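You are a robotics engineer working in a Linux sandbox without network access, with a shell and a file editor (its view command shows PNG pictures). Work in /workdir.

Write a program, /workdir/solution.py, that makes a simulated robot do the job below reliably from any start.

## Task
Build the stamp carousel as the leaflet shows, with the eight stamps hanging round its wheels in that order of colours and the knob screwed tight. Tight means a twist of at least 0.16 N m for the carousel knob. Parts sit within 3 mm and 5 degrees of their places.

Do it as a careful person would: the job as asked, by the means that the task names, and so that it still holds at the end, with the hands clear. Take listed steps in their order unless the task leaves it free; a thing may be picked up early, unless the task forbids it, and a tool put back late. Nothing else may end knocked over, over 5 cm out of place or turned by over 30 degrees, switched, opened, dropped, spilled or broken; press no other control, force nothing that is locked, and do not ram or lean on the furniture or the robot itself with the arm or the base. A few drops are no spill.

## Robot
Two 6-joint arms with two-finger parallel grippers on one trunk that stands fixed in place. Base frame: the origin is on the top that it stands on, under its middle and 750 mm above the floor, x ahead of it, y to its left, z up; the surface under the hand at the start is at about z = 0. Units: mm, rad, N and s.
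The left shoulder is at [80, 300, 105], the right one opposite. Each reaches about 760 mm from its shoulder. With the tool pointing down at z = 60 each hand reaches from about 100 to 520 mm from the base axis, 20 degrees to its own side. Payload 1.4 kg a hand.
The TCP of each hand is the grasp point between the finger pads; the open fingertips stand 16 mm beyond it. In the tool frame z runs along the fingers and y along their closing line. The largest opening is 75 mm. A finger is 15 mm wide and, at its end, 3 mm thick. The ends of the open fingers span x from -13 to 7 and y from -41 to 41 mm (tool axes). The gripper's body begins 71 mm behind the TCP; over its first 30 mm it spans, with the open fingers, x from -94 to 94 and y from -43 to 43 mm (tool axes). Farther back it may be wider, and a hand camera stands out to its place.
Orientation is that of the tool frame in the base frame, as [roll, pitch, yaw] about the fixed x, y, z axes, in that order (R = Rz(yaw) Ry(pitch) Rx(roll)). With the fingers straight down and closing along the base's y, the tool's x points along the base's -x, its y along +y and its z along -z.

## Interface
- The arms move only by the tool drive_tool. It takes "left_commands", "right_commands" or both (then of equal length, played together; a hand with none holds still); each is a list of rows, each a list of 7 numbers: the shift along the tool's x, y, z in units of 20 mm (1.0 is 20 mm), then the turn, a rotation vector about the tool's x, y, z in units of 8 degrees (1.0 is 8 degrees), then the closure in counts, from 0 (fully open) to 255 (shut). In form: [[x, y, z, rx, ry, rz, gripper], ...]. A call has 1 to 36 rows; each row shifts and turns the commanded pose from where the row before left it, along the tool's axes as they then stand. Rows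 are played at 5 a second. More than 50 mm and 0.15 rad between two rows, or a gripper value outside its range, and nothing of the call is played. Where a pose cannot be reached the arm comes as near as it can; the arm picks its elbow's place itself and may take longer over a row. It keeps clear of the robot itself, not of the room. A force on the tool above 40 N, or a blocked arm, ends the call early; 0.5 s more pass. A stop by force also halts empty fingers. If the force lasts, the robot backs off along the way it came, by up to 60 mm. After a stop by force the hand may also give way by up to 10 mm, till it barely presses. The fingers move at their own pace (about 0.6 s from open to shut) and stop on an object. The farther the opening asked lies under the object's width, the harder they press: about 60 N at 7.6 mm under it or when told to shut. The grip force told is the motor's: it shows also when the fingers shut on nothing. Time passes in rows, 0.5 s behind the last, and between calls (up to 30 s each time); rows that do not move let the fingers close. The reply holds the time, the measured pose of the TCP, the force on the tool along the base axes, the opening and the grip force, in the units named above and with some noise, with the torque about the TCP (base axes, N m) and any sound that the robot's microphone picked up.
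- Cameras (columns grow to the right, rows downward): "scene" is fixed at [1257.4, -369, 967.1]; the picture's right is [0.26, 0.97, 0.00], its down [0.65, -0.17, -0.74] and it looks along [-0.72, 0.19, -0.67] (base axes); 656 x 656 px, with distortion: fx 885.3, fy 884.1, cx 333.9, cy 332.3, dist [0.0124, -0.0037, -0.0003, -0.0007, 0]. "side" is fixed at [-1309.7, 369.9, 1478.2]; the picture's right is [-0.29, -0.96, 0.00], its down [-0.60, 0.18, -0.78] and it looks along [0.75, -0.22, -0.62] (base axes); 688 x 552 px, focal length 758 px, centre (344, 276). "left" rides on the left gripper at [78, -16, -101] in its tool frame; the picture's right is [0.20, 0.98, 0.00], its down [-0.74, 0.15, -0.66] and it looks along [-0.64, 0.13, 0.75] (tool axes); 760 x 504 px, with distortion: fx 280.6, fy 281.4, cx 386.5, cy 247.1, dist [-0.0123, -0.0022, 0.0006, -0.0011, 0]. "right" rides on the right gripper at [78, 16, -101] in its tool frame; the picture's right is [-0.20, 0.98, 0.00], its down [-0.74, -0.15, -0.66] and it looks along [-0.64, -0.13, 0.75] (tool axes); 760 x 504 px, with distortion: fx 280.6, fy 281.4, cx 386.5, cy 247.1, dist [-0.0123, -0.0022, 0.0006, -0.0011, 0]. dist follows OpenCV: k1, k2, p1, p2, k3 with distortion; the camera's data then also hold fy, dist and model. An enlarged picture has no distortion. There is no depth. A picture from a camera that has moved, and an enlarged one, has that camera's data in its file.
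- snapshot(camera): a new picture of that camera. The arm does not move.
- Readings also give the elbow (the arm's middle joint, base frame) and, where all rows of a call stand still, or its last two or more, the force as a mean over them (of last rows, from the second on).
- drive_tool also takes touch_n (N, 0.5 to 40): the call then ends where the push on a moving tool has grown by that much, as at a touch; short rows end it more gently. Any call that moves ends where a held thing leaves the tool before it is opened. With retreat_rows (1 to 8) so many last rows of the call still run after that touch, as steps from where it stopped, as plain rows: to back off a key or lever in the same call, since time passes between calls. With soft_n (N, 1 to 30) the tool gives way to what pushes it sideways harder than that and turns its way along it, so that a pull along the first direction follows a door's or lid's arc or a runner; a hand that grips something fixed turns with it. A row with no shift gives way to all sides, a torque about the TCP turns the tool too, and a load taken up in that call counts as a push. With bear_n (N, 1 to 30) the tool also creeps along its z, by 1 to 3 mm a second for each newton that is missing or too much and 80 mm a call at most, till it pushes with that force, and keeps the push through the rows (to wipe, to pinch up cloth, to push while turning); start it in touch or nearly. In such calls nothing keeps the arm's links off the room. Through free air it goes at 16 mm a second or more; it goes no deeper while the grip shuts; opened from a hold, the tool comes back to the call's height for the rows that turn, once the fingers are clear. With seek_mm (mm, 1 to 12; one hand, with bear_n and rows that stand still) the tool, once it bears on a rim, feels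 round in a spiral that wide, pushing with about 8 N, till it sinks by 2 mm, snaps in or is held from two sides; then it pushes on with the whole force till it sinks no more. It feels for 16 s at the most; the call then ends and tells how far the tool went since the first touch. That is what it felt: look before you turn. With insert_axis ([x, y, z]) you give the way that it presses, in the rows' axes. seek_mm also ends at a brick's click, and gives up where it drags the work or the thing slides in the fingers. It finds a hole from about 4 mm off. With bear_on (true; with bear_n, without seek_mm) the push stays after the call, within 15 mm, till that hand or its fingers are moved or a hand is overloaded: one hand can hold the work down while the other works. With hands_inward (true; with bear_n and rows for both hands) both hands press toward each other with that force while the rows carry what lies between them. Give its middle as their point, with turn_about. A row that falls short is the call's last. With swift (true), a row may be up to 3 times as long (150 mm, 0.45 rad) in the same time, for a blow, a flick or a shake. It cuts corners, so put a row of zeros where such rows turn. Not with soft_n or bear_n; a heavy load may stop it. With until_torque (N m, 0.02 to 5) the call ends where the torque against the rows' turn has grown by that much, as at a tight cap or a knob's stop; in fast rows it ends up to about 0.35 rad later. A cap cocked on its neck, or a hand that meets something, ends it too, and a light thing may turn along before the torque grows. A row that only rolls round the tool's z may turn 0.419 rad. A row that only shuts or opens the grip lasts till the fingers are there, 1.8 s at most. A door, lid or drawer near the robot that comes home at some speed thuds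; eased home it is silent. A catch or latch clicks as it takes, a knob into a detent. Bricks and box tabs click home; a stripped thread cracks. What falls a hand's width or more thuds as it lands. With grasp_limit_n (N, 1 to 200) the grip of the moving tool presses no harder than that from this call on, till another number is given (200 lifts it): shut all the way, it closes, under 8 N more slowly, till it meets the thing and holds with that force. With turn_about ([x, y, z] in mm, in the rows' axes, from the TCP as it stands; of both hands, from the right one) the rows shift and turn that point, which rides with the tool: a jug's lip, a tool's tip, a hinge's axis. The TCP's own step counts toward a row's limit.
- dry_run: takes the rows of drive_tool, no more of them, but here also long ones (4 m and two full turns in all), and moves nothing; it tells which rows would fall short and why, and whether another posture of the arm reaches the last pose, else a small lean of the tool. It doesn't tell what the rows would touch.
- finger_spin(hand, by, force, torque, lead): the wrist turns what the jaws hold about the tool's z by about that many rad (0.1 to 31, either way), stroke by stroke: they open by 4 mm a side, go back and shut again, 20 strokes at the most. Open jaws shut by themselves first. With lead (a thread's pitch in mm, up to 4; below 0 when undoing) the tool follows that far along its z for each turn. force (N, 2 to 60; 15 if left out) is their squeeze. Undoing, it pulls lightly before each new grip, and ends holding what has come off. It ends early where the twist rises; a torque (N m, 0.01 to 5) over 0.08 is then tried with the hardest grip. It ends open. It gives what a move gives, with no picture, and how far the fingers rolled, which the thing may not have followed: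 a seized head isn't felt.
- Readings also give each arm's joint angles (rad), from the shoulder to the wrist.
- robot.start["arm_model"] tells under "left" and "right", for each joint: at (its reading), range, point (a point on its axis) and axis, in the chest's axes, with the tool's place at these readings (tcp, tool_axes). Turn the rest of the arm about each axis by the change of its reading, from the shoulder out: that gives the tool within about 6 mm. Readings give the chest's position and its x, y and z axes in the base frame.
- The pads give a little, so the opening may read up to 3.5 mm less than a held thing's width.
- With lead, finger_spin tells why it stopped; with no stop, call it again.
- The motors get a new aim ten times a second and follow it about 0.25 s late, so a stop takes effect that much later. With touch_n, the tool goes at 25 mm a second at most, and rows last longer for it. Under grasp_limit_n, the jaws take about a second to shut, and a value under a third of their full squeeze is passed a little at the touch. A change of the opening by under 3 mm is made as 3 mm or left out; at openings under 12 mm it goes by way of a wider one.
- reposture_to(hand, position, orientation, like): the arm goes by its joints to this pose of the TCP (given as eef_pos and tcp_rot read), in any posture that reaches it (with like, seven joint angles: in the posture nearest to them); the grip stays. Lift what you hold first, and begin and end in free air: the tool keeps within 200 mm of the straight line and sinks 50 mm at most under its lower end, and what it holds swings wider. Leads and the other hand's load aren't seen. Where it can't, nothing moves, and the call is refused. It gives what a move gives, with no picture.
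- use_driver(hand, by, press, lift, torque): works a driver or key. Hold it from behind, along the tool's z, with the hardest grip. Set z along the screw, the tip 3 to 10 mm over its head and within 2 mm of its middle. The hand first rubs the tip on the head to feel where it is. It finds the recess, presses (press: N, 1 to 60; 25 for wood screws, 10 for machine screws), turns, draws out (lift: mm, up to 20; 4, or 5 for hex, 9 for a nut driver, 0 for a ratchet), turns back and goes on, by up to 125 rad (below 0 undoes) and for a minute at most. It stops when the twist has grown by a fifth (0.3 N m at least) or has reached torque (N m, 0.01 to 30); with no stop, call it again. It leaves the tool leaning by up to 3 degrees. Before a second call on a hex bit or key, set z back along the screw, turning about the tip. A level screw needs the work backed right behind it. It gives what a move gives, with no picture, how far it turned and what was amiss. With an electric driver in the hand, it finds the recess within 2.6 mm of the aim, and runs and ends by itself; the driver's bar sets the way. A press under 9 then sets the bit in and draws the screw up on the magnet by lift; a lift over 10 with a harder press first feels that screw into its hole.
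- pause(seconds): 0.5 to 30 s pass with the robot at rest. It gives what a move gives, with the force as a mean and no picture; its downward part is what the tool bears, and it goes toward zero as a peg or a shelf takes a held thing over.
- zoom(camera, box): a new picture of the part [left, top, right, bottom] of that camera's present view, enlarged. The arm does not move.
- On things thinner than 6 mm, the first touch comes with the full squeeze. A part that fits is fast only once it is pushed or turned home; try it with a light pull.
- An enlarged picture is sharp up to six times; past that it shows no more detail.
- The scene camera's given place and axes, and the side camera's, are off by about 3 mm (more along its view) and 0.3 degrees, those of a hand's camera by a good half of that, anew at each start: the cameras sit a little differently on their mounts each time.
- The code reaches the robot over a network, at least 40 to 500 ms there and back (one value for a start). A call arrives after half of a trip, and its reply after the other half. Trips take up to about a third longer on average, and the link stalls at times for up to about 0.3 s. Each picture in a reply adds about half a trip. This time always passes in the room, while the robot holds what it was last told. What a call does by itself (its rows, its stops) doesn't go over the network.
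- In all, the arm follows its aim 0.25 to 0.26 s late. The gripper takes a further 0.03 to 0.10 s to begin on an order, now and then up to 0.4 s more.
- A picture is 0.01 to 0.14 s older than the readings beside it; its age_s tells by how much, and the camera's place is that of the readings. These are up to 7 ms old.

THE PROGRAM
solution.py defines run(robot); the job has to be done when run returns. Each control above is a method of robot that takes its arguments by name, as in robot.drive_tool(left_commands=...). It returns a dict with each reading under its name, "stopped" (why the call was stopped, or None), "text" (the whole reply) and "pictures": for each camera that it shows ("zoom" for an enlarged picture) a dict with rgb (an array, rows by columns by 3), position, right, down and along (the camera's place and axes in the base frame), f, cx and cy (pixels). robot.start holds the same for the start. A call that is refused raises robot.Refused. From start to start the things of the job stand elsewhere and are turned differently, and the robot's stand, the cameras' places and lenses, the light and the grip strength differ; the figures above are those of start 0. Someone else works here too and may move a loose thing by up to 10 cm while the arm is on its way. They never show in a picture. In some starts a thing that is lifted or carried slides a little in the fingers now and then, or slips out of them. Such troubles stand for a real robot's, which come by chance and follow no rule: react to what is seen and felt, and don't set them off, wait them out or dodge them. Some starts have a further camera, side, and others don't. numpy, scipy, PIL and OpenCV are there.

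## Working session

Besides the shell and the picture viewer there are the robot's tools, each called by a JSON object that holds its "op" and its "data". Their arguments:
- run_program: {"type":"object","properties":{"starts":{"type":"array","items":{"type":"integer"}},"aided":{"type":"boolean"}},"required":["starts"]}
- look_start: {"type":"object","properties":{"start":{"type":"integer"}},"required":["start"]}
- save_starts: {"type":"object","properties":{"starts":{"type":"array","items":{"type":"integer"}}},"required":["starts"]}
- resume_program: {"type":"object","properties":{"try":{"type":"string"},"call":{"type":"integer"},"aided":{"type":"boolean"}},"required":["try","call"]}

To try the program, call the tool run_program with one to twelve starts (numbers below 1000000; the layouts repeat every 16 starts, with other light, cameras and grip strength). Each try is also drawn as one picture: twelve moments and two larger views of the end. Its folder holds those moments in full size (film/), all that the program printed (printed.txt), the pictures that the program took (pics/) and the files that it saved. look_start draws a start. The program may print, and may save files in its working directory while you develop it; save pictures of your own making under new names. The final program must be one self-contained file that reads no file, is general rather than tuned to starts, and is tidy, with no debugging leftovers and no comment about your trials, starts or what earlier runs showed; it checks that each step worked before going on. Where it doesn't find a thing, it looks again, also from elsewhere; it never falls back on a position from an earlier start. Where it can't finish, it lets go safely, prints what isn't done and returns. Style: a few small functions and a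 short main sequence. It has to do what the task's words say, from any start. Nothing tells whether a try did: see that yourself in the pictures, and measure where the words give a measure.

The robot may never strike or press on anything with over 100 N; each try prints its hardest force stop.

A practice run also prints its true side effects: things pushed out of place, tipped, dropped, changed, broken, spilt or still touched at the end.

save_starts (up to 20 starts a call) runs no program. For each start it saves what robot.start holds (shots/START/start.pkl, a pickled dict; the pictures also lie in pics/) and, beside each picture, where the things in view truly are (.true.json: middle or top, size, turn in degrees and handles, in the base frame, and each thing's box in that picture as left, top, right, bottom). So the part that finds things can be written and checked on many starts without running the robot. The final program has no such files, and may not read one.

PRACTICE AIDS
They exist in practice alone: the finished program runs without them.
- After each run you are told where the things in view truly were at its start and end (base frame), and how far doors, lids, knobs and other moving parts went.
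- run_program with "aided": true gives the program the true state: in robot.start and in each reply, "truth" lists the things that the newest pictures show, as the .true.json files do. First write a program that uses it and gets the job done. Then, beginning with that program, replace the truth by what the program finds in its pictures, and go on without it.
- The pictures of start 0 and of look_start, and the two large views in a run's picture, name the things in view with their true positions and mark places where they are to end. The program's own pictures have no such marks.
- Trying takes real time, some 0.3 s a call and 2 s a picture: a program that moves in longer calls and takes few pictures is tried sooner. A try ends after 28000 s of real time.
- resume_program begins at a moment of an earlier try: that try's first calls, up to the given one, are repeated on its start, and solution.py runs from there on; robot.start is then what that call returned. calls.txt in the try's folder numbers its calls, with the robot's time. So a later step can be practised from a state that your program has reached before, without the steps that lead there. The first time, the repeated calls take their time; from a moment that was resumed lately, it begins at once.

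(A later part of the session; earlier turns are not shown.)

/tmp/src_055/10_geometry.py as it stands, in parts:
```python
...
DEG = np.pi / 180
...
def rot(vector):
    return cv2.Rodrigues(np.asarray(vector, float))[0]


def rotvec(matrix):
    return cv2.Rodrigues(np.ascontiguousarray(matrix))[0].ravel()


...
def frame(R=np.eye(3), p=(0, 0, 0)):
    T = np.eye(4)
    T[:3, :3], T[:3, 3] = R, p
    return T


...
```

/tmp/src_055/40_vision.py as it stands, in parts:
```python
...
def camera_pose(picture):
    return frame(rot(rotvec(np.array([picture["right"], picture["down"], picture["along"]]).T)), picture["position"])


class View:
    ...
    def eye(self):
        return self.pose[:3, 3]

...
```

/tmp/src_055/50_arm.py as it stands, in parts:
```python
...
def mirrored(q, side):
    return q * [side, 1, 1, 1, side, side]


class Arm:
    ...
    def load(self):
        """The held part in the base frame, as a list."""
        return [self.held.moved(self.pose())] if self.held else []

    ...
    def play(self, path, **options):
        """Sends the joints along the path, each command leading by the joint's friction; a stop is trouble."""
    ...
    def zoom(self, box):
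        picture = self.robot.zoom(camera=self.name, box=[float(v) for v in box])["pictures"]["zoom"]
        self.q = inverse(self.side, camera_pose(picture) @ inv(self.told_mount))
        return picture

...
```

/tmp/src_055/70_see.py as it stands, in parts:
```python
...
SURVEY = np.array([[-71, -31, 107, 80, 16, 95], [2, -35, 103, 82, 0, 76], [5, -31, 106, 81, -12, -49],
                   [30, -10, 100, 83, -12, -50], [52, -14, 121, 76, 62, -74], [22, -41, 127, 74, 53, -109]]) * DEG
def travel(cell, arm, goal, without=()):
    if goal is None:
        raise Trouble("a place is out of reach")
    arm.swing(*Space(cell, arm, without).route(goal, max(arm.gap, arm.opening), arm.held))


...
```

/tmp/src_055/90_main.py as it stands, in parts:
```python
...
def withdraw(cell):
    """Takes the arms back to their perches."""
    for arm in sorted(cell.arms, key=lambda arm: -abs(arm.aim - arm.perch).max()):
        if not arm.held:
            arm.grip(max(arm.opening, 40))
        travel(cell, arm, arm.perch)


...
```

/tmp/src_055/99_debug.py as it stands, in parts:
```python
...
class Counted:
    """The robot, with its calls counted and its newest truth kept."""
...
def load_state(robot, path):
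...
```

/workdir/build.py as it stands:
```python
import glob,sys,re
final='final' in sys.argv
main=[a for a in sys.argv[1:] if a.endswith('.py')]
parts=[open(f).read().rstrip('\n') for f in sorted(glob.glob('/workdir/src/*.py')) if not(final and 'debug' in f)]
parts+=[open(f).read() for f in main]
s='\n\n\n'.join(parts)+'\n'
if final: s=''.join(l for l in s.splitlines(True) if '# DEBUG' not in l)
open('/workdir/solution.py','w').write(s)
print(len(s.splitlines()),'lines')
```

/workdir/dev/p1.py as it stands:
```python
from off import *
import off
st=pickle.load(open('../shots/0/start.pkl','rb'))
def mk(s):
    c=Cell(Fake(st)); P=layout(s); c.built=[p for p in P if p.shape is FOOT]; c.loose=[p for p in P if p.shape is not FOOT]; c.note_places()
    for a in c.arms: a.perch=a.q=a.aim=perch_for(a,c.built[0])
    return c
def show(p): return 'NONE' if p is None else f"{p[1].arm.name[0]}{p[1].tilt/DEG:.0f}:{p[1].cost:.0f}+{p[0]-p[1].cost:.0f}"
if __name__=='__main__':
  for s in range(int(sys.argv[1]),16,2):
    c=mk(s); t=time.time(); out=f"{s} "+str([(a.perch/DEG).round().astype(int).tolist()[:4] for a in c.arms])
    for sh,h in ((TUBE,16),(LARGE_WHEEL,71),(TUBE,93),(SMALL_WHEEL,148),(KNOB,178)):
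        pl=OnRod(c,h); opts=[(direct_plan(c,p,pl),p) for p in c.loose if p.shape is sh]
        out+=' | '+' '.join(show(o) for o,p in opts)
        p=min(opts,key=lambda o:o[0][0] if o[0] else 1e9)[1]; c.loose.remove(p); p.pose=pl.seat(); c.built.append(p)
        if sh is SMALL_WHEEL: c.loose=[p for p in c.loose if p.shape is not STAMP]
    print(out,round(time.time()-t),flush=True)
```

```bash
cd /workdir && grep -n "=== state 01" runs/055_start4006/debug.txt; cat > dev/r_q.py <<'EOF'
def run(robot):
    robot = Counted(robot, 791)
    cell = load_state(robot, "/workdir/runs/055_start4006/state_trouble0.pkl")
    log = []
    def T(arm):
        r, p, y = arm.reply[arm.name + "_tcp_rot"]
        return frame(rot(y * Z) @ rot(p * Y) @ rot(r * X), arm.reply[arm.name + "_eef_pos"])
    withdraw(cell)
    for arm in cell.arms:
        for q in [mirrored(q, arm.side) for q in SURVEY] + [arm.perch]:
            travel(cell, arm, q)
            a = T(arm)
            c = camera_pose(robot.zoom(camera=arm.name, box=[0, 0, 100, 66])["pictures"]["zoom"])
            arm.play([arm.aim]); b = T(arm)
            d = camera_pose(robot.zoom(camera=arm.name, box=[0, 0, 100, 66])["pictures"]["zoom"])
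            log.append((arm.name, a, c, b, d))
    pickle.dump(log, open("cam.pkl", "wb"))
EOF
python3 build.py dev/r_q.py
```

```text
57:=== state 01 call 64 time 76.2 110.2 real 145
2176 lines
```

{"op": "resume_program", "data": {"try": "055_start4006", "call": 791}}

```text
start 4006: the program ran to its end; ended at 1055 s after 59 calls; force stops 0; side effects: sc knob is still touched; picture: runs/058_start4006/film.png
truly, at the start (base frame, mm): carousel foot middle [351.0, -51.0, 91.0], turned -57.0 degrees; spacer tube middle [112.0, 69.0, 36.0], turned -108.0 degrees; large stamp wheel middle [235.0, 173.0, 19.0], turned -37.0 degrees; urgent stamp middle [440.0, -224.0, 43.0], turned -49.0 degrees; shipped stamp middle [89.0, 116.0, 43.0], turned -91.0 degrees; checked stamp middle [434.0, -316.0, 43.0], turned -49.0 degrees; draft stamp middle [173.0, 67.0, 43.0], turned -45.0 degrees; void stamp middle [154.0, -4.0, 43.0], turned 127.0 degrees; spacer tube middle [502.0, -342.0, 36.0], turned -49.0 degrees; small stamp wheel middle [615.0, -166.0, 19.0], turned -140.0 degrees; filed stamp middle [219.0, 21.0, 43.0], turned -45.0 degrees; received stamp middle [391.0, -266.0, 43.0], turned -49.0 degrees; export stamp middle [483.0, -273.0, 43.0], turned -49.0 degrees; carousel knob middle [666.0, -312.0, 12.0], turned -117.0 degrees; right stamp board middle [517.0, -244.0, 12.0], turned -49.0 degrees; tape roll middle [403.0, 382.0, 24.0], turned -135.0 degrees
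truly, at the end (base frame, mm): carousel foot middle [351.0, -51.0, 91.0], turned -57.0 degrees; spacer tube middle [351.0, -51.0, 46.0], turned -106.0 degrees; large stamp wheel middle [351.0, -51.0, 84.0], turned -40.0 degrees; urgent stamp middle [303.0, -31.0, 65.0], turned -21.0 degrees; shipped stamp middle [317.0, -91.0, 65.0], turned -141.0 degrees; checked stamp middle [378.0, -95.0, 65.0], turned -25.0 degrees; draft stamp middle [401.0, -39.0, 65.0], turned -83.0 degrees; void stamp middle [354.0, 1.0, 65.0], turned 171.0 degrees; spacer tube middle [351.0, -51.0, 123.0], turned -46.0 degrees; small stamp wheel middle [351.0, -51.0, 161.0], turned -112.0 degrees; filed stamp middle [314.0, -36.0, 142.0], turned -30.0 degrees; received stamp middle [356.0, -89.0, 142.0], turned 19.0 degrees; export stamp middle [381.0, -27.0, 142.0], turned -18.0 degrees; carousel knob middle [155.0, 171.0, 277.0], turned 34.0 degrees; left stamp board middle [205.0, 99.0, 12.0], turned -45.0 degrees; tape roll middle [403.0, 382.0, 24.0], turned -135.0 degrees
```

```bash
cd /workdir/dev && cat > q24.py <<'EOF'
from p1 import *
log=pickle.load(open('../runs/057_start4006/cam.pkl','rb'))
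for n in ('left','right'):
    L=[l for l in log if l[0]==n]
    for _,a,c,b,d in L:
        M=inv(b)@d
        print(n,'mount',M[:3,3],rotvec(M[:3,:3]@(inv(L[0][3])@L[0][4])[:3,:3].T)/DEG,'settle',(b-a)[:3,3],rotvec((b@inv(a))[:3,:3])/DEG,'cam settle',(d-c)[:3,3])
    A=np.vstack([np.c_[b[:3,:3],np.eye(3)] for _,a,c,b,d in L]); y=np.concatenate([d[:3,3]-b[:3,3] for _,a,c,b,d in L])
    x=np.linalg.lstsq(A,y,rcond=None)[0]; print('fit',x,'res',abs(A@x-y).max())
EOF
python3 q24.py
```

```text
Traceback (most recent call last):
  File "/workdir/dev/q24.py", line 2, in <module>
    log=pickle.load(open('../runs/057_start4006/cam.pkl','rb'))
                    ~~~~^^^^^^^^^^^^^^^^^^^^^^^^^^^^^^^^^^^^^^
FileNotFoundError: [Errno 2] No such file or directory: '../runs/057_start4006/cam.pkl'
```

```bash
cd /workdir && ls && wc -l src/*.py && cat dev/q24.py && cat dev/r_q.py
```

```text
build.py
dev
mc
pics
runs
shots
solution.py
src
start0
    98 src/10_geometry.py
    97 src/20_body.py
   176 src/30_shapes.py
   239 src/40_vision.py
   174 src/45_find.py
   198 src/50_arm.py
    29 src/55_calibrate.py
   348 src/60_plan.py
   244 src/70_see.py
   196 src/80_act.py
   120 src/85_knob.py
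   135 src/90_main.py
    78 src/99_debug.py
  2132 total
from p1 import *
log=pickle.load(open('../runs/057_start4006/cam.pkl','rb'))
for n in ('left','right'):
    L=[l for l in log if l[0]==n]
    for _,a,c,b,d in L:
        M=inv(b)@d
        print(n,'mount',M[:3,3],rotvec(M[:3,:3]@(inv(L[0][3])@L[0][4])[:3,:3].T)/DEG,'settle',(b-a)[:3,3],rotvec((b@inv(a))[:3,:3])/DEG,'cam settle',(d-c)[:3,3])
    A=np.vstack([np.c_[b[:3,:3],np.eye(3)] for _,a,c,b,d in L]); y=np.concatenate([d[:3,3]-b[:3,3] for _,a,c,b,d in L])
    x=np.linalg.lstsq(A,y,rcond=None)[0]; print('fit',x,'res',abs(A@x-y).max())
def run(robot):
    robot = Counted(robot, 791)
    cell = load_state(robot, "/workdir/runs/055_start4006/state_trouble0.pkl")
    log = []
    def T(arm):
        r, p, y = arm.reply[arm.name + "_tcp_rot"]
        return frame(rot(y * Z) @ rot(p * Y) @ rot(r * X), arm.reply[arm.name + "_eef_pos"])
    withdraw(cell)
    for arm in cell.arms:
        for q in [mirrored(q, arm.side) for q in SURVEY] + [arm.perch]:
            travel(cell, arm, q)
            a = T(arm)
            c = camera_pose(robot.zoom(camera=arm.name, box=[0, 0, 100, 66])["pictures"]["zoom"])
            arm.play([arm.aim]); b = T(arm)
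            d = camera_pose(robot.zoom(camera=arm.name, box=[0, 0, 100, 66])["pictures"]["zoom"])
            log.append((arm.name, a, c, b, d))
    pickle.dump(log, open("cam.pkl", "wb"))
```

```bash
cd /workdir && cat src/50_arm.py
```

```text
# ---------------------------------------------------------------- moving an arm

OPEN = 75
HOME = np.array([-35, -25, 95, 82, 0, 0]) * DEG
AWAY = np.array([45, -38, 102, 82, 0, 0]) * DEG
FRICTION = np.array([0.2, 0.55, 0.35, 0.3, 0.3, 0.3]) * DEG     # at least so far a moving joint trails its command


def mirrored(q, side):
    return q * [side, 1, 1, 1, side, side]


class Arm:
    """One arm. Its poses are true ones: the readings corrected by joint offsets and a shift."""

    def __init__(self, robot, name):
        self.robot, self.name, self.side = robot, name, SIDES[name]
        self.offsets, self.shift = np.zeros(6), np.zeros(3)
        self.read(robot.drive_tool(**{name + "_commands": [[0] * 7]}))
        self.size = np.array(robot.start["pictures"][name]["rgb"].shape[1::-1], float)
        self.lens = robot.zoom(camera=name, box=[0, 0, *self.size.tolist()])["pictures"]["zoom"]
        self.told_mount = self.mount = inv(forward(self.side, self.q)[0]) @ camera_pose(self.lens)
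        self.aim, self.lead, self.goal, self.opening = self.q, np.zeros(6), self.pose(), OPEN
        self.perch = mirrored(HOME, self.side)      # where it waits and watches
        self.away = mirrored(AWAY, self.side)       # where it is least in the other arm's way
        self.adrift = False                         # since a stop, the commanded pose is not exactly known
        self.held = self.grasp = None               # the part in the fingers, with its pose in the tool frame

    def read(self, reply):
        roll, pitch, yaw = reply[self.name + "_tcp_rot"]
        self.q = inverse(self.side, frame(rot(yaw * Z) @ rot(pitch * Y) @ rot(roll * X), reply[self.name + "_eef_pos"]))
        self.gap, self.reply = reply[self.name + "_finger_gap"], reply

    def model(self, q):
        """The true tool pose and joint places. The joints make the shift, except where the arm is nearly stretched."""
        told = forward(self.side, q)[0]
        turns = 100 * (inverse(self.side, shifted(told, self.shift / 100)) - inverse(self.side, told))
        share = 1 / (1 + norm(turns * [1, 3, 3, 3, 0, 0]) ** 4)
        T, joints = forward(self.side, q + self.offsets + share * turns)
        return shifted(T, (1 - share) * self.shift), joints + (1 - share) * self.shift

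    def pose(self, q=None):
        return self.model(self.q if q is None else q)[0]

    def allows(self, q, margin):
        """Whether the joints are within their limits, and the wrist is not over the arm's base."""
        return ((q > LOW + margin).all() and (q < HIGH - margin).all()
                and (forward(self.side, q)[1][3] - shoulder_axis(self.side)) @ level(q[0]) > 50 + 300 * margin)

    def joints(self, pose, margin=0.0):
        """The joint readings for a pose, or None where it is out of reach."""
        target = shifted(pose, -self.shift)
        for _ in range(4):
            q = inverse(self.side, target) - self.offsets
            if not self.allows(q, margin - 0.1) or norm((reached := self.pose(q)) - pose) < 0.1:
                break
            target = target @ inv(reached) @ pose
        return q if self.allows(q, margin) else None

    def joints_near(self, pose):
        """The joint readings for the pose, with the tool tilted outward a little if the wrist is at its end."""
        axis = np.cross(level(self.aim[0]), Z)
        for tilt in np.arange(0, 0.1, 0.01):
            if (q := self.joints(twist(np.r_[0, 0, 0, tilt * axis], pose[:3, 3]) @ pose, 0.01)) is not None:
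                return q
        raise Trouble("a straight move is out of reach")

    def balls(self, q, gap):
        """The hand's balls, fingers first, then the links'."""
        T, joints = self.model(q)
        return np.vstack([placed(T, hand_balls(self.side, gap)), link_balls(joints)])

    def told_room(self, pose):
        """How far the open hand is from the arms' bases by the raw readings, which the robot's own check goes by."""
        told = forward(self.side, self.joints(pose))[0]
        return gaps_to(placed(told, hand_balls(self.side, OPEN)), STANDS[3:]).min()

    def load(self):
        """The held part in the base frame, as a list."""
        return [self.held.moved(self.pose())] if self.held else []

    def rows(self, path):
        """The commands that lead through the postures, from the first one on."""
        poses = [forward(self.side, q)[0] for q in path]
        steps = [inv(a) @ b for a, b in zip(poses, poses[1:])]
        closure = 255 * (1 - self.opening / OPEN)
        return [np.r_[step[:3, 3] / 20, rotvec(step[:3, :3]) / (8 * DEG), closure].tolist() for step in steps]

    def can_pass(self, stops):
        """Whether the robot's own check lets the arm go through these postures."""
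        legs = [np.linspace(a, b, 36 // len(stops), endpoint=False) for a, b in zip([self.aim, *stops], stops)]
        rows = self.rows([*np.vstack(legs), stops[-1]])
        return "fall short" not in self.robot.dry_run(**{self.name + "_commands": rows})["text"]

    def play(self, path, **options):
        """Sends the joints along the path, each command leading by the joint's friction; a stop is trouble."""
        commands = [self.aim + self.lead]
        for before, q in zip([self.aim, *path], path):
            self.lead = np.clip(self.lead + 3 * (q - before), -FRICTION, FRICTION)
            commands.append(q + self.lead)
        rows = self.rows(commands)
        for i in range(0, len(rows), 36):
            self.read(self.robot.drive_tool(**{self.name + "_commands": rows[i:i + 36]}, **options))
            self.aim = path[min(i + 36, len(path)) - 1]
            if self.held and self.gap < 5:
                self.held, self.reply["stopped"] = None, "the part slipped out of its fingers"
            stopped = self.reply["stopped"] or abs(self.aim - self.q).max() > 0.15
            if stopped or "out of reach" in self.reply["text"]:
                debug("stopped", self.name, (self.aim - self.q) / DEG, [l for l in self.reply["text"].splitlines() if not l.startswith(("left_", "right_", "chest"))])  # DEBUG
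                self.aim, self.lead, self.adrift = self.q, np.zeros(6), True
                if stopped or i + 36 < len(rows):
                    self.goal = self.pose()
                    raise Trouble(f"the {self.name} arm was stopped: {self.reply['stopped'] or 'it fell short'}")

    def swing(self, *stops):
        """Moves by the joints through the given postures."""
        path = []
        for a, b in zip([self.aim, *stops], stops):
            poses = [self.pose(q) for q in np.linspace(a, b, 9)]
            steps = [inv(s) @ t for s, t in zip(poses, poses[1:])]
            rows = 8 * max(max(norm(s[:3, 3]) / 28, norm(rotvec(s[:3, :3])) / 0.1) for s in steps)
            path += list(np.linspace(a, b, int(rows) + 2)[1:])
        self.goal = self.pose(stops[-1])
        self.play([*path[:-1], np.mean(path[-2:], axis=0), path[-1]])
        if self.adrift:
            told = forward(self.side, stops[-1])[0]
            with suppress(self.robot.Refused):
                self.read(self.robot.reposture_to(hand=self.name, like=list(self.reply[self.name + "_joint angles"]),
                                                  position=told[:3, 3].tolist(), orientation=euler(told)))
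                self.aim, self.lead, self.adrift = stops[-1], np.zeros(6), False

    def miss(self):
        """The way from where the hand, or what it holds, is to where it should be."""
        point = self.held.middle() if self.held else np.zeros(3)
        return apply(self.goal, point) - apply(self.pose(), point)

    def glide(self, goal, gain=0, step=10, **options):
        """Moves straight to the goal, making up for that share of the way by which the arm missed the last one."""
        start = self.pose(self.aim)
        end = shifted(goal, (start[:3, 3] - self.goal[:3, 3] + np.multiply(gain, self.miss())).clip(-14, 14))
        n = int(max(norm(end[:3, 3] - start[:3, 3]) / step, norm(rotvec((inv(start) @ end)[:3, :3])) / 0.1)) + 1
        path = [self.joints_near(between(start, end, t)) for t in np.arange(1, n + 1) / n]
        self.goal = goal
        self.play(path, **options)

    def creep(self, goal, step=4, tolerance=0.8, gain=0.8):
        """Goes to the goal in short steps, each corrected by the readings."""
        start = self.goal
        n = max(1, round(norm(goal[:3, 3] - start[:3, 3]) / step))
        for i in range(1, n + 6):
            self.glide(between(start, goal, min(1, i / n)), gain)
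            if i >= n and norm(np.multiply(gain, self.miss())) < tolerance * np.max(gain):
                break
        debug("  crept", n, i, self.miss())  # DEBUG

    @contextmanager
    def way_out(self, *poses, opening=None):
        """Should there be trouble in a tight place, the hand leaves it through these poses."""
        try:
            yield
        except Trouble:
            self.grip(opening or self.opening)
            for pose in poses:
                self.glide(pose, step=6)
            raise

    def grip(self, opening, force=None):
        self.opening = opening
        self.play([self.aim] * 3, **({"grasp_limit_n": force} if force else {}))

    def zoom(self, box):
        picture = self.robot.zoom(camera=self.name, box=[float(v) for v in box])["pictures"]["zoom"]
        self.q = inverse(self.side, camera_pose(picture) @ inv(self.told_mount))
        return picture

    def view(self, picture, depth=np.inf):
        """The view of a picture just taken."""
        balls = [arm.balls(arm.q, arm.gap) for arm in (self, self.other)]
        return View(picture, self.pose() @ self.mount, *balls, depth)

    def look(self, points, depth=np.inf):
        """A view enlarged to hold the points; the other arm is masked as far as that depth behind their middle."""
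        local = apply(inv(self.pose() @ self.mount), points)
        u = self.lens["f"] * local[:, :2] / np.maximum(local[:, 2:], 10) + [self.lens["cx"], self.lens["cy"]]
        u = u.clip(0, self.size * [1, 0.7])
        span = self.size * np.clip((np.ptp(u, axis=0) / self.size).max(), 1 / 5, 1)
        low = ((u.min(0) + u.max(0) - span) / 2).clip(0, self.size - span)
        return self.view(self.zoom([*low, *(low + span)]), local[:, 2].mean() + depth)

    def panorama(self):
        """The half of the picture that the hand leaves free, enlarged twice."""
        width, height = self.size / 2
        first, second = (self.zoom([x, 0, x + width, height]) for x in (0, width))
        scale, size = first["f"] / second["f"], first["rgb"].shape[1::-1]
        shift = [first["cx"] - size[0] - scale * second["cx"], first["cy"] - scale * second["cy"]]
        warp = np.c_[scale * np.eye(2), shift]
        matched = cv2.warpAffine(second["rgb"], warp, size, flags=cv2.INTER_CUBIC, borderMode=cv2.BORDER_REPLICATE)
        return self.view({**first, "rgb": np.hstack([first["rgb"], matched])})
```

```bash
cd /workdir/dev && sed -i 's/057_start4006/058_start4006/' q24.py && python3 q24.py
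```

```text
left mount [  77.05  -17.42 -100.6 ] [0. 0. 0.] settle [-0.1  0.  -0.1] [0. 0. 0.] cam settle [ 0.   0.  -0.1]
left mount [  78.58  -17.36 -100.99] [ 0.03  0.02 -0.12] settle [ 0.1  0.1 -0.1] [0.06 0.01 0.  ] cam settle [0. 0. 0.]
left mount [  77.76  -14.84 -100.69] [ 0.14  0.19 -0.05] settle [-0.1  0.   0. ] [ 0.03  0.04 -0.03] cam settle [0. 0. 0.]
left mount [  77.19  -15.31 -100.28] [ 0.05  0.14 -0.04] settle [ 0.   1.  -0.1] [0.   0.   0.29] cam settle [ 0.1  0.5 -0.1]
left mount [  76.49  -16.   -102.15] [-0.04  0.22 -0.17] settle [-0.2 -0.1  0. ] [-0.03  0.05  0.02] cam settle [-0.1  0.2  0.1]
left mount [  76.22  -15.38 -101.84] [ 0.01  0.23 -0.14] settle [-0.2 -0.3  0.2] [-0.03  0.06 -0.04] cam settle [0. 0. 0.]
left mount [  78.95  -16.78 -101.85] [ 0.22  0.11 -0.06] settle [0.  0.  0.1] [ 0.06 -0.07  0.09] cam settle [ 0.  -0.1  0. ]
fit [  77.59  -16.28 -101.27   -1.07    0.71   -0.79] res 0.3061208710401644
right mount [  78.01   16.22 -101.77] [0. 0. 0.] settle [-0.2  0.  -0.1] [ 0.   -0.    0.11] cam settle [-0.1  0.   0. ]
right mount [  77.86   15.57 -100.88] [ 0.09  0.14 -0.07] settle [0.  0.  0.1] [ 0.   -0.    0.11] cam settle [0. 0. 0.]
right mount [  76.91   16.2  -101.26] [ 0.18 -0.12  0.  ] settle [0. 0. 0.] [0. 0. 0.] cam settle [0. 0. 0.]
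right mount [  76.97   16.53 -101.27] [ 0.11 -0.09 -0.05] settle [ 0.2 -0.4  0.7] [-0.1  -0.07 -0.1 ] cam settle [ 0.1 -0.3  0.4]
right mount [  77.35   16.33 -100.88] [-0.08 -0.08 -0.09] settle [-0.1  0.   0. ] [0.02 0.05 0.1 ] cam settle [ 0.   0.  -0.1]
right mount [  78.03   16.93 -100.87] [ 0.03 -0.15 -0.11] settle [-0.1  0.   0. ] [ 0.1  -0.05  0.  ] cam settle [0.  0.1 0. ]
right mount [  77.54   15.62 -101.26] [ 0.14 -0.04 -0.1 ] settle [0. 0. 0.] [0. 0. 0.] cam settle [0.  0.1 0. ]
fit [  77.58   16.09 -101.09    0.47   -0.35    0.21] res 0.4597057772656683
```

```bash
cd /workdir && cat src/70_see.py src/90_main.py
```

```text
# ---------------------------------------------------------------- looking about

SURVEY = np.array([[-71, -31, 107, 80, 16, 95], [2, -35, 103, 82, 0, 76], [5, -31, 106, 81, -12, -49],
                   [30, -10, 100, 83, -12, -50], [52, -14, 121, 76, 62, -74], [22, -41, 127, 74, 53, -109]]) * DEG


def travel(cell, arm, goal, without=()):
    if goal is None:
        raise Trouble("a place is out of reach")
    arm.swing(*Space(cell, arm, without).route(goal, max(arm.gap, arm.opening), arm.held))


def first_sight(cell):
    """Sightings of the foot from wherever it first shows."""
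    for turn in (0, -25, 25):
        found = []
        for arm in cell.arms:
            goal = mirrored(HOME + [turn * DEG, 0, 0, 0, 0, 0], arm.side)
            arm.swing(np.r_[arm.aim[0], goal[1:]], goal)
            view = arm.view(arm.zoom([0, 0, *arm.size]))
            if foot := find_foot(view):
                found.append((foot.score, sighting(arm, view, foot)))
                draw(view, [foot], "first sight")  # DEBUG
        score, seen = max(found, key=lambda f: f[0], default=(0, None))
        debug("first sight", [f[0] for f in found])  # DEBUG
        if score > 0.7:
            return [seen]
    raise Trouble("the foot is not to be seen")


def get_bearings(cell):
    """Finds the foot, and calibrates both arms on it."""
    sightings = first_sight(cell)
    cell.built = [Part(FOOT, frame(p=calibrate(cell.arms, sightings)), FOOT.name)]
    cell.note_places()
    for arm in sorted(cell.arms, key=lambda a: a is not sightings[0][0]):
        for aside, back in ((0, 200), (-35, 150), (35, 150), (0, 100)):
            foot = cell.built[0]
            q = vantage(arm, foot.at(0), bearing(foot.at(0) - shoulder_axis(arm.side)) + aside * DEG, back)
            if q is None or Space(cell, arm).room(q, OPEN) < 20:
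                continue
            travel(cell, arm, q)
            known = any(seen[0] is arm for seen in sightings)
            view = arm.look(foot.box(20)) if known else arm.view(arm.zoom([0, 0, *arm.size]))
            seen = fit_foot(view, foot) if known else find_foot(view)
            draw(view, [seen], "bearings")  # DEBUG
            if seen and seen.score > 0.65:
                sightings.append(sighting(arm, view, seen))
                foot.pose = frame(p=calibrate(cell.arms, sightings))
        arm.perch = perch_for(arm, cell.built[0])
        travel(cell, arm, arm.perch)
    return sightings


def panoramas(cell):
    """(arm, view, posture) from each survey posture; these are turned a little differently each time."""
    taken, turn = [], next(cell.survey_turns)
    for arm in cell.arms:
        for q in SURVEY + [turn, 0, 0, 0, 0, 0]:
            if Space(cell, arm).room(mirrored(q, arm.side), OPEN, arm.held) > 15:
                travel(cell, arm, mirrored(q, arm.side))
                taken.append((arm, arm.panorama(), arm.q))
        travel(cell, arm, arm.perch)
    return taken


def recalibrate(cell, taken, sightings):
    """Adds the panoramas' sightings of the bare foot to the calibration, and moves their cameras to match."""
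    foot = cell.built[0]
    for arm, view, q in taken:
        if view.sees(foot.at(np.array([[0], [100]]))).all() and (seen := fit_foot(view, foot)).score > 0.7:
            sightings.append((arm, q, sighting(arm, view, seen)[2]))
    foot.pose = frame(p=calibrate(cell.arms, sightings))
    for arm, view, q in taken:
        view.pose = arm.pose(q) @ arm.mount


def survey(cell, sightings=None):
    """Finds the parts that are neither on the carousel nor in a hand; looks again while any is missing or doubtful."""
    placed_already = cell.built + [arm.held for arm in cell.arms if arm.held]
    names = [name for name in COLOURS if name not in [p.name for p in placed_already]]
    counts = {shape: count - sum(p.shape is shape for p in placed_already)
              for shape, count in ((LARGE_WHEEL, 1), (SMALL_WHEEL, 1), (STAMP, 8), (TUBE, 2), (KNOB, 1))}
    taken = []
    for again in range(3):
        taken = taken[-2 * len(SURVEY):] + panoramas(cell)
        if sightings and not again:
            recalibrate(cell, taken, sightings)
        views = [copy(view) for _, view, _ in taken]
        for view in views:
            view.cover(np.vstack([p.cylinders() for p in cell.built]))
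        cell.loose = []
        for shape, count in counts.items():
            cell.loose += find_parts(views, shape, count, cell.built + cell.loose)
        if sum(part.score > 0.75 for part in cell.loose) == sum(counts.values()):
            break
    if stamps := [p for p in cell.loose if p.shape is STAMP]:
        name_stamps(stamps, names)
    cell.note_places()
    for p in cell.loose: debug("found", p.name or p.shape.height, p.middle(), p.pose[:3, 2], p.score)  # DEBUG
    for view in views: draw(view, cell.loose, "survey")  # DEBUG


def spot(cell, arm, part, reach):
    """Looks at a part that is to be taken, and updates its pose and those of its neighbours."""
    view = arm.look(part.box(15 + 4 * reach), 5)
    near = [p for p in cell.built + cell.loose if p is not part and norm(p.middle() - part.middle()) < 170]
    on_table = part in cell.loose
    neighbours = [p for p in near if on_table and p in cell.loose]

    def fitted(guess):
        fitting = Fit([guess, *near])
        together = fitting.free([guess, *neighbours], part.middle(), spread([reach] * 3 + [0.002 * reach] * 2 + [0]))
        fitting.search(together, view)
        for p in together.parts:
            doubt = rest_doubt(p, 0.6 * reach) if on_table else play_in(arm.other, reach)
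            fitting.search(fitting.free([p], p.middle(), doubt), view)
        fitting.align([view])
        return fitting.share([guess]), fitting

    either_way = reach > 5 and on_table and (part.shape is KNOB or part.shape is STAMP and part.lying())
    shares = [fitted(guess) for guess in ([part, part.flipped()] if either_way else [part])]
    share, fitting = max(shares, key=lambda pair: pair[0])
    seen = fitting.placed(fitting.parts[0])
    draw(view, [fitting.placed(p) for p in fitting.parts], "spot")  # DEBUG
    debug("spot", arm.name, np.array([s[0] for s in shares]), seen.middle() - part.middle(), "in hand", apply(inv(arm.pose()), seen.middle()), np.array([fitting.share([p]) for p in near]))  # DEBUG
    if share < 0.45:
        raise Trouble("a part is not where it was")
    part.pose = seen.pose
    for p in neighbours:
        p.pose = fitting.placed(p).pose


def play_in(arm, reach):
    """How far a part may have slid in the fingers."""
    return spread(np.array([1, 0.5, 1, 0.01, 0.04, 0.015]) * reach, arm.pose()[:3, :3])


def look_at_load(arm, reach=2.0):
    """Finds how the held part sits in the fingers."""
    view = arm.look(arm.load()[0].box(15))
    seen = fit(view, arm.load()[0], play_in(arm, reach), centre=arm.pose()[:3, 3])
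    draw(view, [seen], "load")  # DEBUG
    debug("load", arm.name, seen.score, apply(inv(arm.pose()), seen.middle()) - arm.held.middle(), rotvec((seen.pose @ inv(arm.load()[0].pose))[:3, :3]) @ arm.pose()[:3, :3] / DEG)  # DEBUG
    if seen.score > 0.45:
        arm.held = seen.moved(inv(arm.pose()))
    return seen.score


def wheel_groups(cell):
    """Each wheel on the carousel with the stamps that hang on it."""
    return [[wheel] + [p for p in cell.built if p.shape is STAMP and abs(p.at(46)[2] - wheel.at(DISC)[2]) < 25]
            for wheel in cell.built if wheel.shape.slots]


def move_all(parts, motion):
    for part in parts:
        part.pose = motion @ part.pose


def measure(cell, arm, focus, reach=1.5, checked=()):
    """Finds the carousel and the held part as the arm sees them, with the other arm's camera as a second eye.

    Returns each of the parts to be checked as it is seen by itself.
    """
    foot, load = cell.built[0], arm.load()
    points = np.vstack([*(p.box(10) for p in cell.built[1:] + load), foot.at(ROD_TOP + 10), foot.box(5)[::2]])
    own, second = arm.look(points), arm.other.look(points)
    fitting = Fit(cell.built + load)
    fitting.search(fitting.free(cell.built, focus, spread(np.array([1, 1, 1, 0.003, 0.003, 0]) * reach)), own)
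    fitting.search(fitting.free(cell.built + load, focus, spread([4, 4, 4, 0.012, 0.012, 0.012]), second), second)
    for group in wheel_groups(cell):
        spin = spread([0, 0, 0, 0, 0, 0.02 * reach], foot.pose[:3, :3])
        fitting.search(fitting.free(group, foot.at(0), spin), own, second)
    if load:
        fitting.search(fitting.free(load, arm.pose()[:3, 3], play_in(arm, min(0.4 * reach + 0.6, 2.5))), own, second)
    fitting.align([own, second])
    if fitting.share(cell.built, own) < 0.4 and reach < 7:
        debug("AGAIN", fitting.share(cell.built, own))  # DEBUG
        return measure(cell, arm, focus, 7, checked)
    if fitting.share(cell.built, second) < 0.4:
        fitting.align([own])
    for view in (own, second): draw(view, [fitting.placed(p, view) for p in fitting.parts], "measure")  # DEBUG
    debug("measure", arm.name, np.array([fitting.share(ps, v) for ps in (cell.built, load) for v in (own, second)]), *(np.r_[f.x[:3], f.x[3:] / DEG].round(1) if norm(f.doubt[:3]) > 1e-4 else f.x[5:] / DEG for f in fitting.freedoms))  # DEBUG
    debug("   truth", near_foot(arm.robot.last))  # DEBUG
    if fitting.share(cell.built) < 0.5 or fitting.share(cell.built, own) < 0.3:
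        raise Trouble("the carousel is not where it was")
    if load and fitting.share(load) < 0.4:
        raise Trouble("the part in the fingers is not to be made out")
    if load:
        arm.held = fitting.placed(load[0]).moved(inv(arm.pose()))
    poses = [fitting.placed(part).pose for part in cell.built]
    for part in checked:
        fitting.free([part], part.middle(), spread([1.5, 1.5, 2, 0.03, 0.03, 0]))
    if checked:
        fitting.align([own, second])
    seen = [replace(fitting.placed(part), score=fitting.share([part])) for part in checked]
    for part, pose in zip(cell.built, poses):
        part.pose = pose
    for p, s in zip(checked, seen): debug("   CHECK", p.name, fitting.share([p], own), fitting.share([p], second), s.middle() - p.middle(), rotvec((s.pose @ inv(p.pose))[:3, :3]) / DEG)  # DEBUG
    return seen


def misplaced(cell, arm, parts):
    """Those of the carousel's parts that are not seen in their places."""
    seen = measure(cell, arm, cell.built[-1].middle(), 2.5, parts)
    ways = [found.middle() - part.middle() for part, found in zip(parts, seen)]
    common = np.median(ways, axis=0) if len(parts) > 2 else 0
    return [part for part, found, way in zip(parts, seen, ways) if found.score < 0.45 or norm(way - common) > 2.5]


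def straighten(cell):
    """Stands the model of the carousel upright on the table again, where the last look had it."""
    foot = cell.built[0]
    move_all(cell.built, frame(rot(bearing(foot.pose[:, 0]) * Z), foot.at(90) * [1, 1, 0]) @ inv(foot.pose))


def match(views, parts):
    """How well the outlines of these parts lie on the views' edges."""
    edges = [[np.vstack(e) for e in zip(*(view.outline(part, parts, 5) for part in parts))] for view in views]
    return sum(view.scores(*e, UNSHIFTED, 3)[0] for view, e in zip(views, edges) if len(e[0]))


def find_carousel(cell):
    """Finds the carousel again from the perches, though it may have been pushed aside and its wheels turned."""
    foot = cell.built[0]
    views = [arm.look(foot.box(130)) for arm in cell.arms]
    ways = np.array(list(product(range(-120, 121, 4), range(-120, 121, 4), [0])))
    fits = 0
    for view in views:
        points, tangents = (np.vstack(e) for e in zip(*(view.outline(part, cell.built, 5) for part in cell.built)))
        fits += maximum_filter(view.scores(points, tangents, ways[:, None], 3).reshape(61, 61), 2) if len(points) else 0
    move_all(cell.built, frame(p=ways[np.argmax(fits)]))
    for group in wheel_groups(cell):
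        angles = np.arange(-180, 180, 4) * DEG / (1 if 1 < len(group) <= group[0].shape.slots else group[0].shape.slots)
        turns = [twist(np.r_[0, 0, 0, angle * Z], foot.at(0)) for angle in angles]
        move_all(group, max(turns, key=lambda turn: match(views, [part.moved(turn) for part in group])))
    debug("carousel", ways[np.argmax(fits)], np.max(fits))  # DEBUG
    measure(cell, min(cell.arms, key=lambda arm: norm(foot.at(0) - shoulder_axis(arm.side))), foot.at(90), 4)
    straighten(cell)
    cell.note_places()
    for arm in cell.arms:
        arm.perch = perch_for(arm, foot)
        travel(cell, arm, arm.perch)
# ---------------------------------------------------------------- the job

# The leaflet's two tiers: the height at which the tube stands, the wheel, and its stamps counter-clockwise from above.
# The first stamp of the upper tier hangs over the first of the lower one.
TIERS = ((18, LARGE_WHEEL, ("red", "blue", "green", "yellow", "black")),
         (95, SMALL_WHEEL, ("orange", "white", "purple")))


def slots_for(cell, wheel, names, first_over):
    """Gives the stamps, in their order, the slots in which they are easiest to hang; the first best over a stamp."""
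    slots = [InSlot(cell, wheel, k) for k in range(len(names))]

    def cost(stamp, slot):
        crowded = copy(cell)
        crowded.loose = [part for part in cell.loose if part is stamp or part.name not in names]
        crowded.built = cell.built + [Part(STAMP, other.seat()) for other in slots if other is not slot]
        return (plan_for(crowded, stamp, InSlot(crowded, wheel, slot.slot)) or [1000])[0]

    def rating(given):
        aside = first_over and norm((given[names[0]].seat()[:3, 3] - first_over.at(0))[:2]) > 25
        return sum(cost(p, given[p.name]) for p in cell.loose if p.name in given) + (300 if aside else 0)

    return min((dict(zip(names, slots[k:] + slots[:k])) for k in range(len(names))), key=rating)


def fit_part(cell, places, put):
    """Brings one part to the place under its name, and sees that it stays there."""
    arm = cell.holder() or fetch(cell, places)
    place = places[arm.held.name]
    for _ in range(2):
        if not arm.grasp.suits(place):
            arm = hand_over(cell, arm, place)
    part = put(cell, arm, place)
    cell.built.append(part)
    cell.tried = []
    arm.glide(backed(arm.goal, 55))
    doubtful = misplaced(cell, arm, [part])
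    travel(cell, arm, arm.perch)
    if doubtful and misplaced(cell, arm, [part]):
        raise Trouble(f"{part.name}: not to be seen in its place")
    straighten(cell)
    save_state(cell, f"{len(cell.built):02d}")  # DEBUG


def inspect(cell):
    """Sees that all the stamps still hang in their slots."""
    doubtful = [part for part in cell.built if part.shape is STAMP]
    for arm in cell.arms:
        if not (doubtful := misplaced(cell, arm, doubtful)):
            return
    raise Trouble(f"{', '.join(part.name for part in doubtful)}: no longer to be seen in place")


def build(cell):
    """Takes those of the leaflet's steps that are still to be done."""
    first_below = None
    for tier, (base, wheel, names) in enumerate(TIERS):
        if len(cell.fitted(TUBE.name)) == tier:
            fit_part(cell, {TUBE.name: OnRod(cell, base)}, thread)
        if not cell.fitted(wheel.name):
            fit_part(cell, {wheel.name: OnRod(cell, base + TUBE.height, slot_over=first_below)}, thread)
        if names[0] not in cell.slots:
            cell.slots |= slots_for(cell, *cell.fitted(wheel.name), names, first_below)
        while empty := {name: cell.slots[name] for name in names if not cell.fitted(name)}:
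            fit_part(cell, empty, hang)
        first_below, = cell.fitted(names[0])
    if not cell.fitted(KNOB.name):
        fit_part(cell, {KNOB.name: OnRod(cell, KNOB_CAUGHT, twirl=18 * DEG)}, catch_thread)
    screw_down(cell)
    inspect(cell)


def withdraw(cell):
    """Takes the arms back to their perches."""
    for arm in sorted(cell.arms, key=lambda arm: -abs(arm.aim - arm.perch).max()):
        if not arm.held:
            arm.grip(max(arm.opening, 40))
        travel(cell, arm, arm.perch)


def recover(cell, afresh):
    """After trouble: looks again at everything. A held part is kept, unless it has to be taken afresh."""
    withdraw(cell)
    find_carousel(cell)
    if arm := cell.holder():
        if look_at_load(arm, 5) > 0.45 and not afresh:
            return
        put_down(cell, arm)
    may_be_gone = [part for part in cell.built[1:] if part.shape is STAMP or part is cell.built[-1]]
    doubtful = misplaced(cell, cell.arms[1], may_be_gone)
    cell.built = [part for part in cell.built if part not in doubtful]
    survey(cell)
    for part in doubtful:
        if sum(p.name == part.name for p in cell.built + cell.loose) < (2 if part.shape is TUBE else 1):
            cell.built.append(part)


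def persist(cell):
    """Builds the carousel, and tries again after trouble till one step has failed too often."""
    failures = Counter()
    while True:
        try:
            if failures:
                recover(cell, failures[len(cell.built)] % 2 == 0)
            return build(cell)
        except Trouble as trouble:
            print("Trouble:", trouble)
            debug("TROUBLE", trouble, cell.arms[0].robot.calls)  # DEBUG
            save_state(cell, f"trouble{sum(failures.values())}")  # DEBUG
            failures[len(cell.built)] += 1
            if failures[len(cell.built)] > 4:
                raise


def give_up(cell, reason):
    """Lets go of what is held, takes the arms away and tells what is not done."""
    missing = Counter([TUBE.name, TUBE.name, LARGE_WHEEL.name, SMALL_WHEEL.name, *COLOURS, KNOB.name])
    missing -= Counter(part.name for part in cell.built)
    print(f"Not done ({reason}). Not fitted: {', '.join(missing.elements()) or 'nothing'}. The knob may not be tight.")
    with suppress(Trouble):
        if cell.holder():
            put_down(cell, cell.holder())
        withdraw(cell)


def run(robot):
    robot = Counted(robot)  # DEBUG
    cell = Cell(robot)
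    try:
        survey(cell, get_bearings(cell))
        save_state(cell, "01")  # DEBUG
        persist(cell)
        print("The carousel is built and its knob is tight.")
    except (Trouble, robot.Refused) as reason:
        give_up(cell, reason)
```

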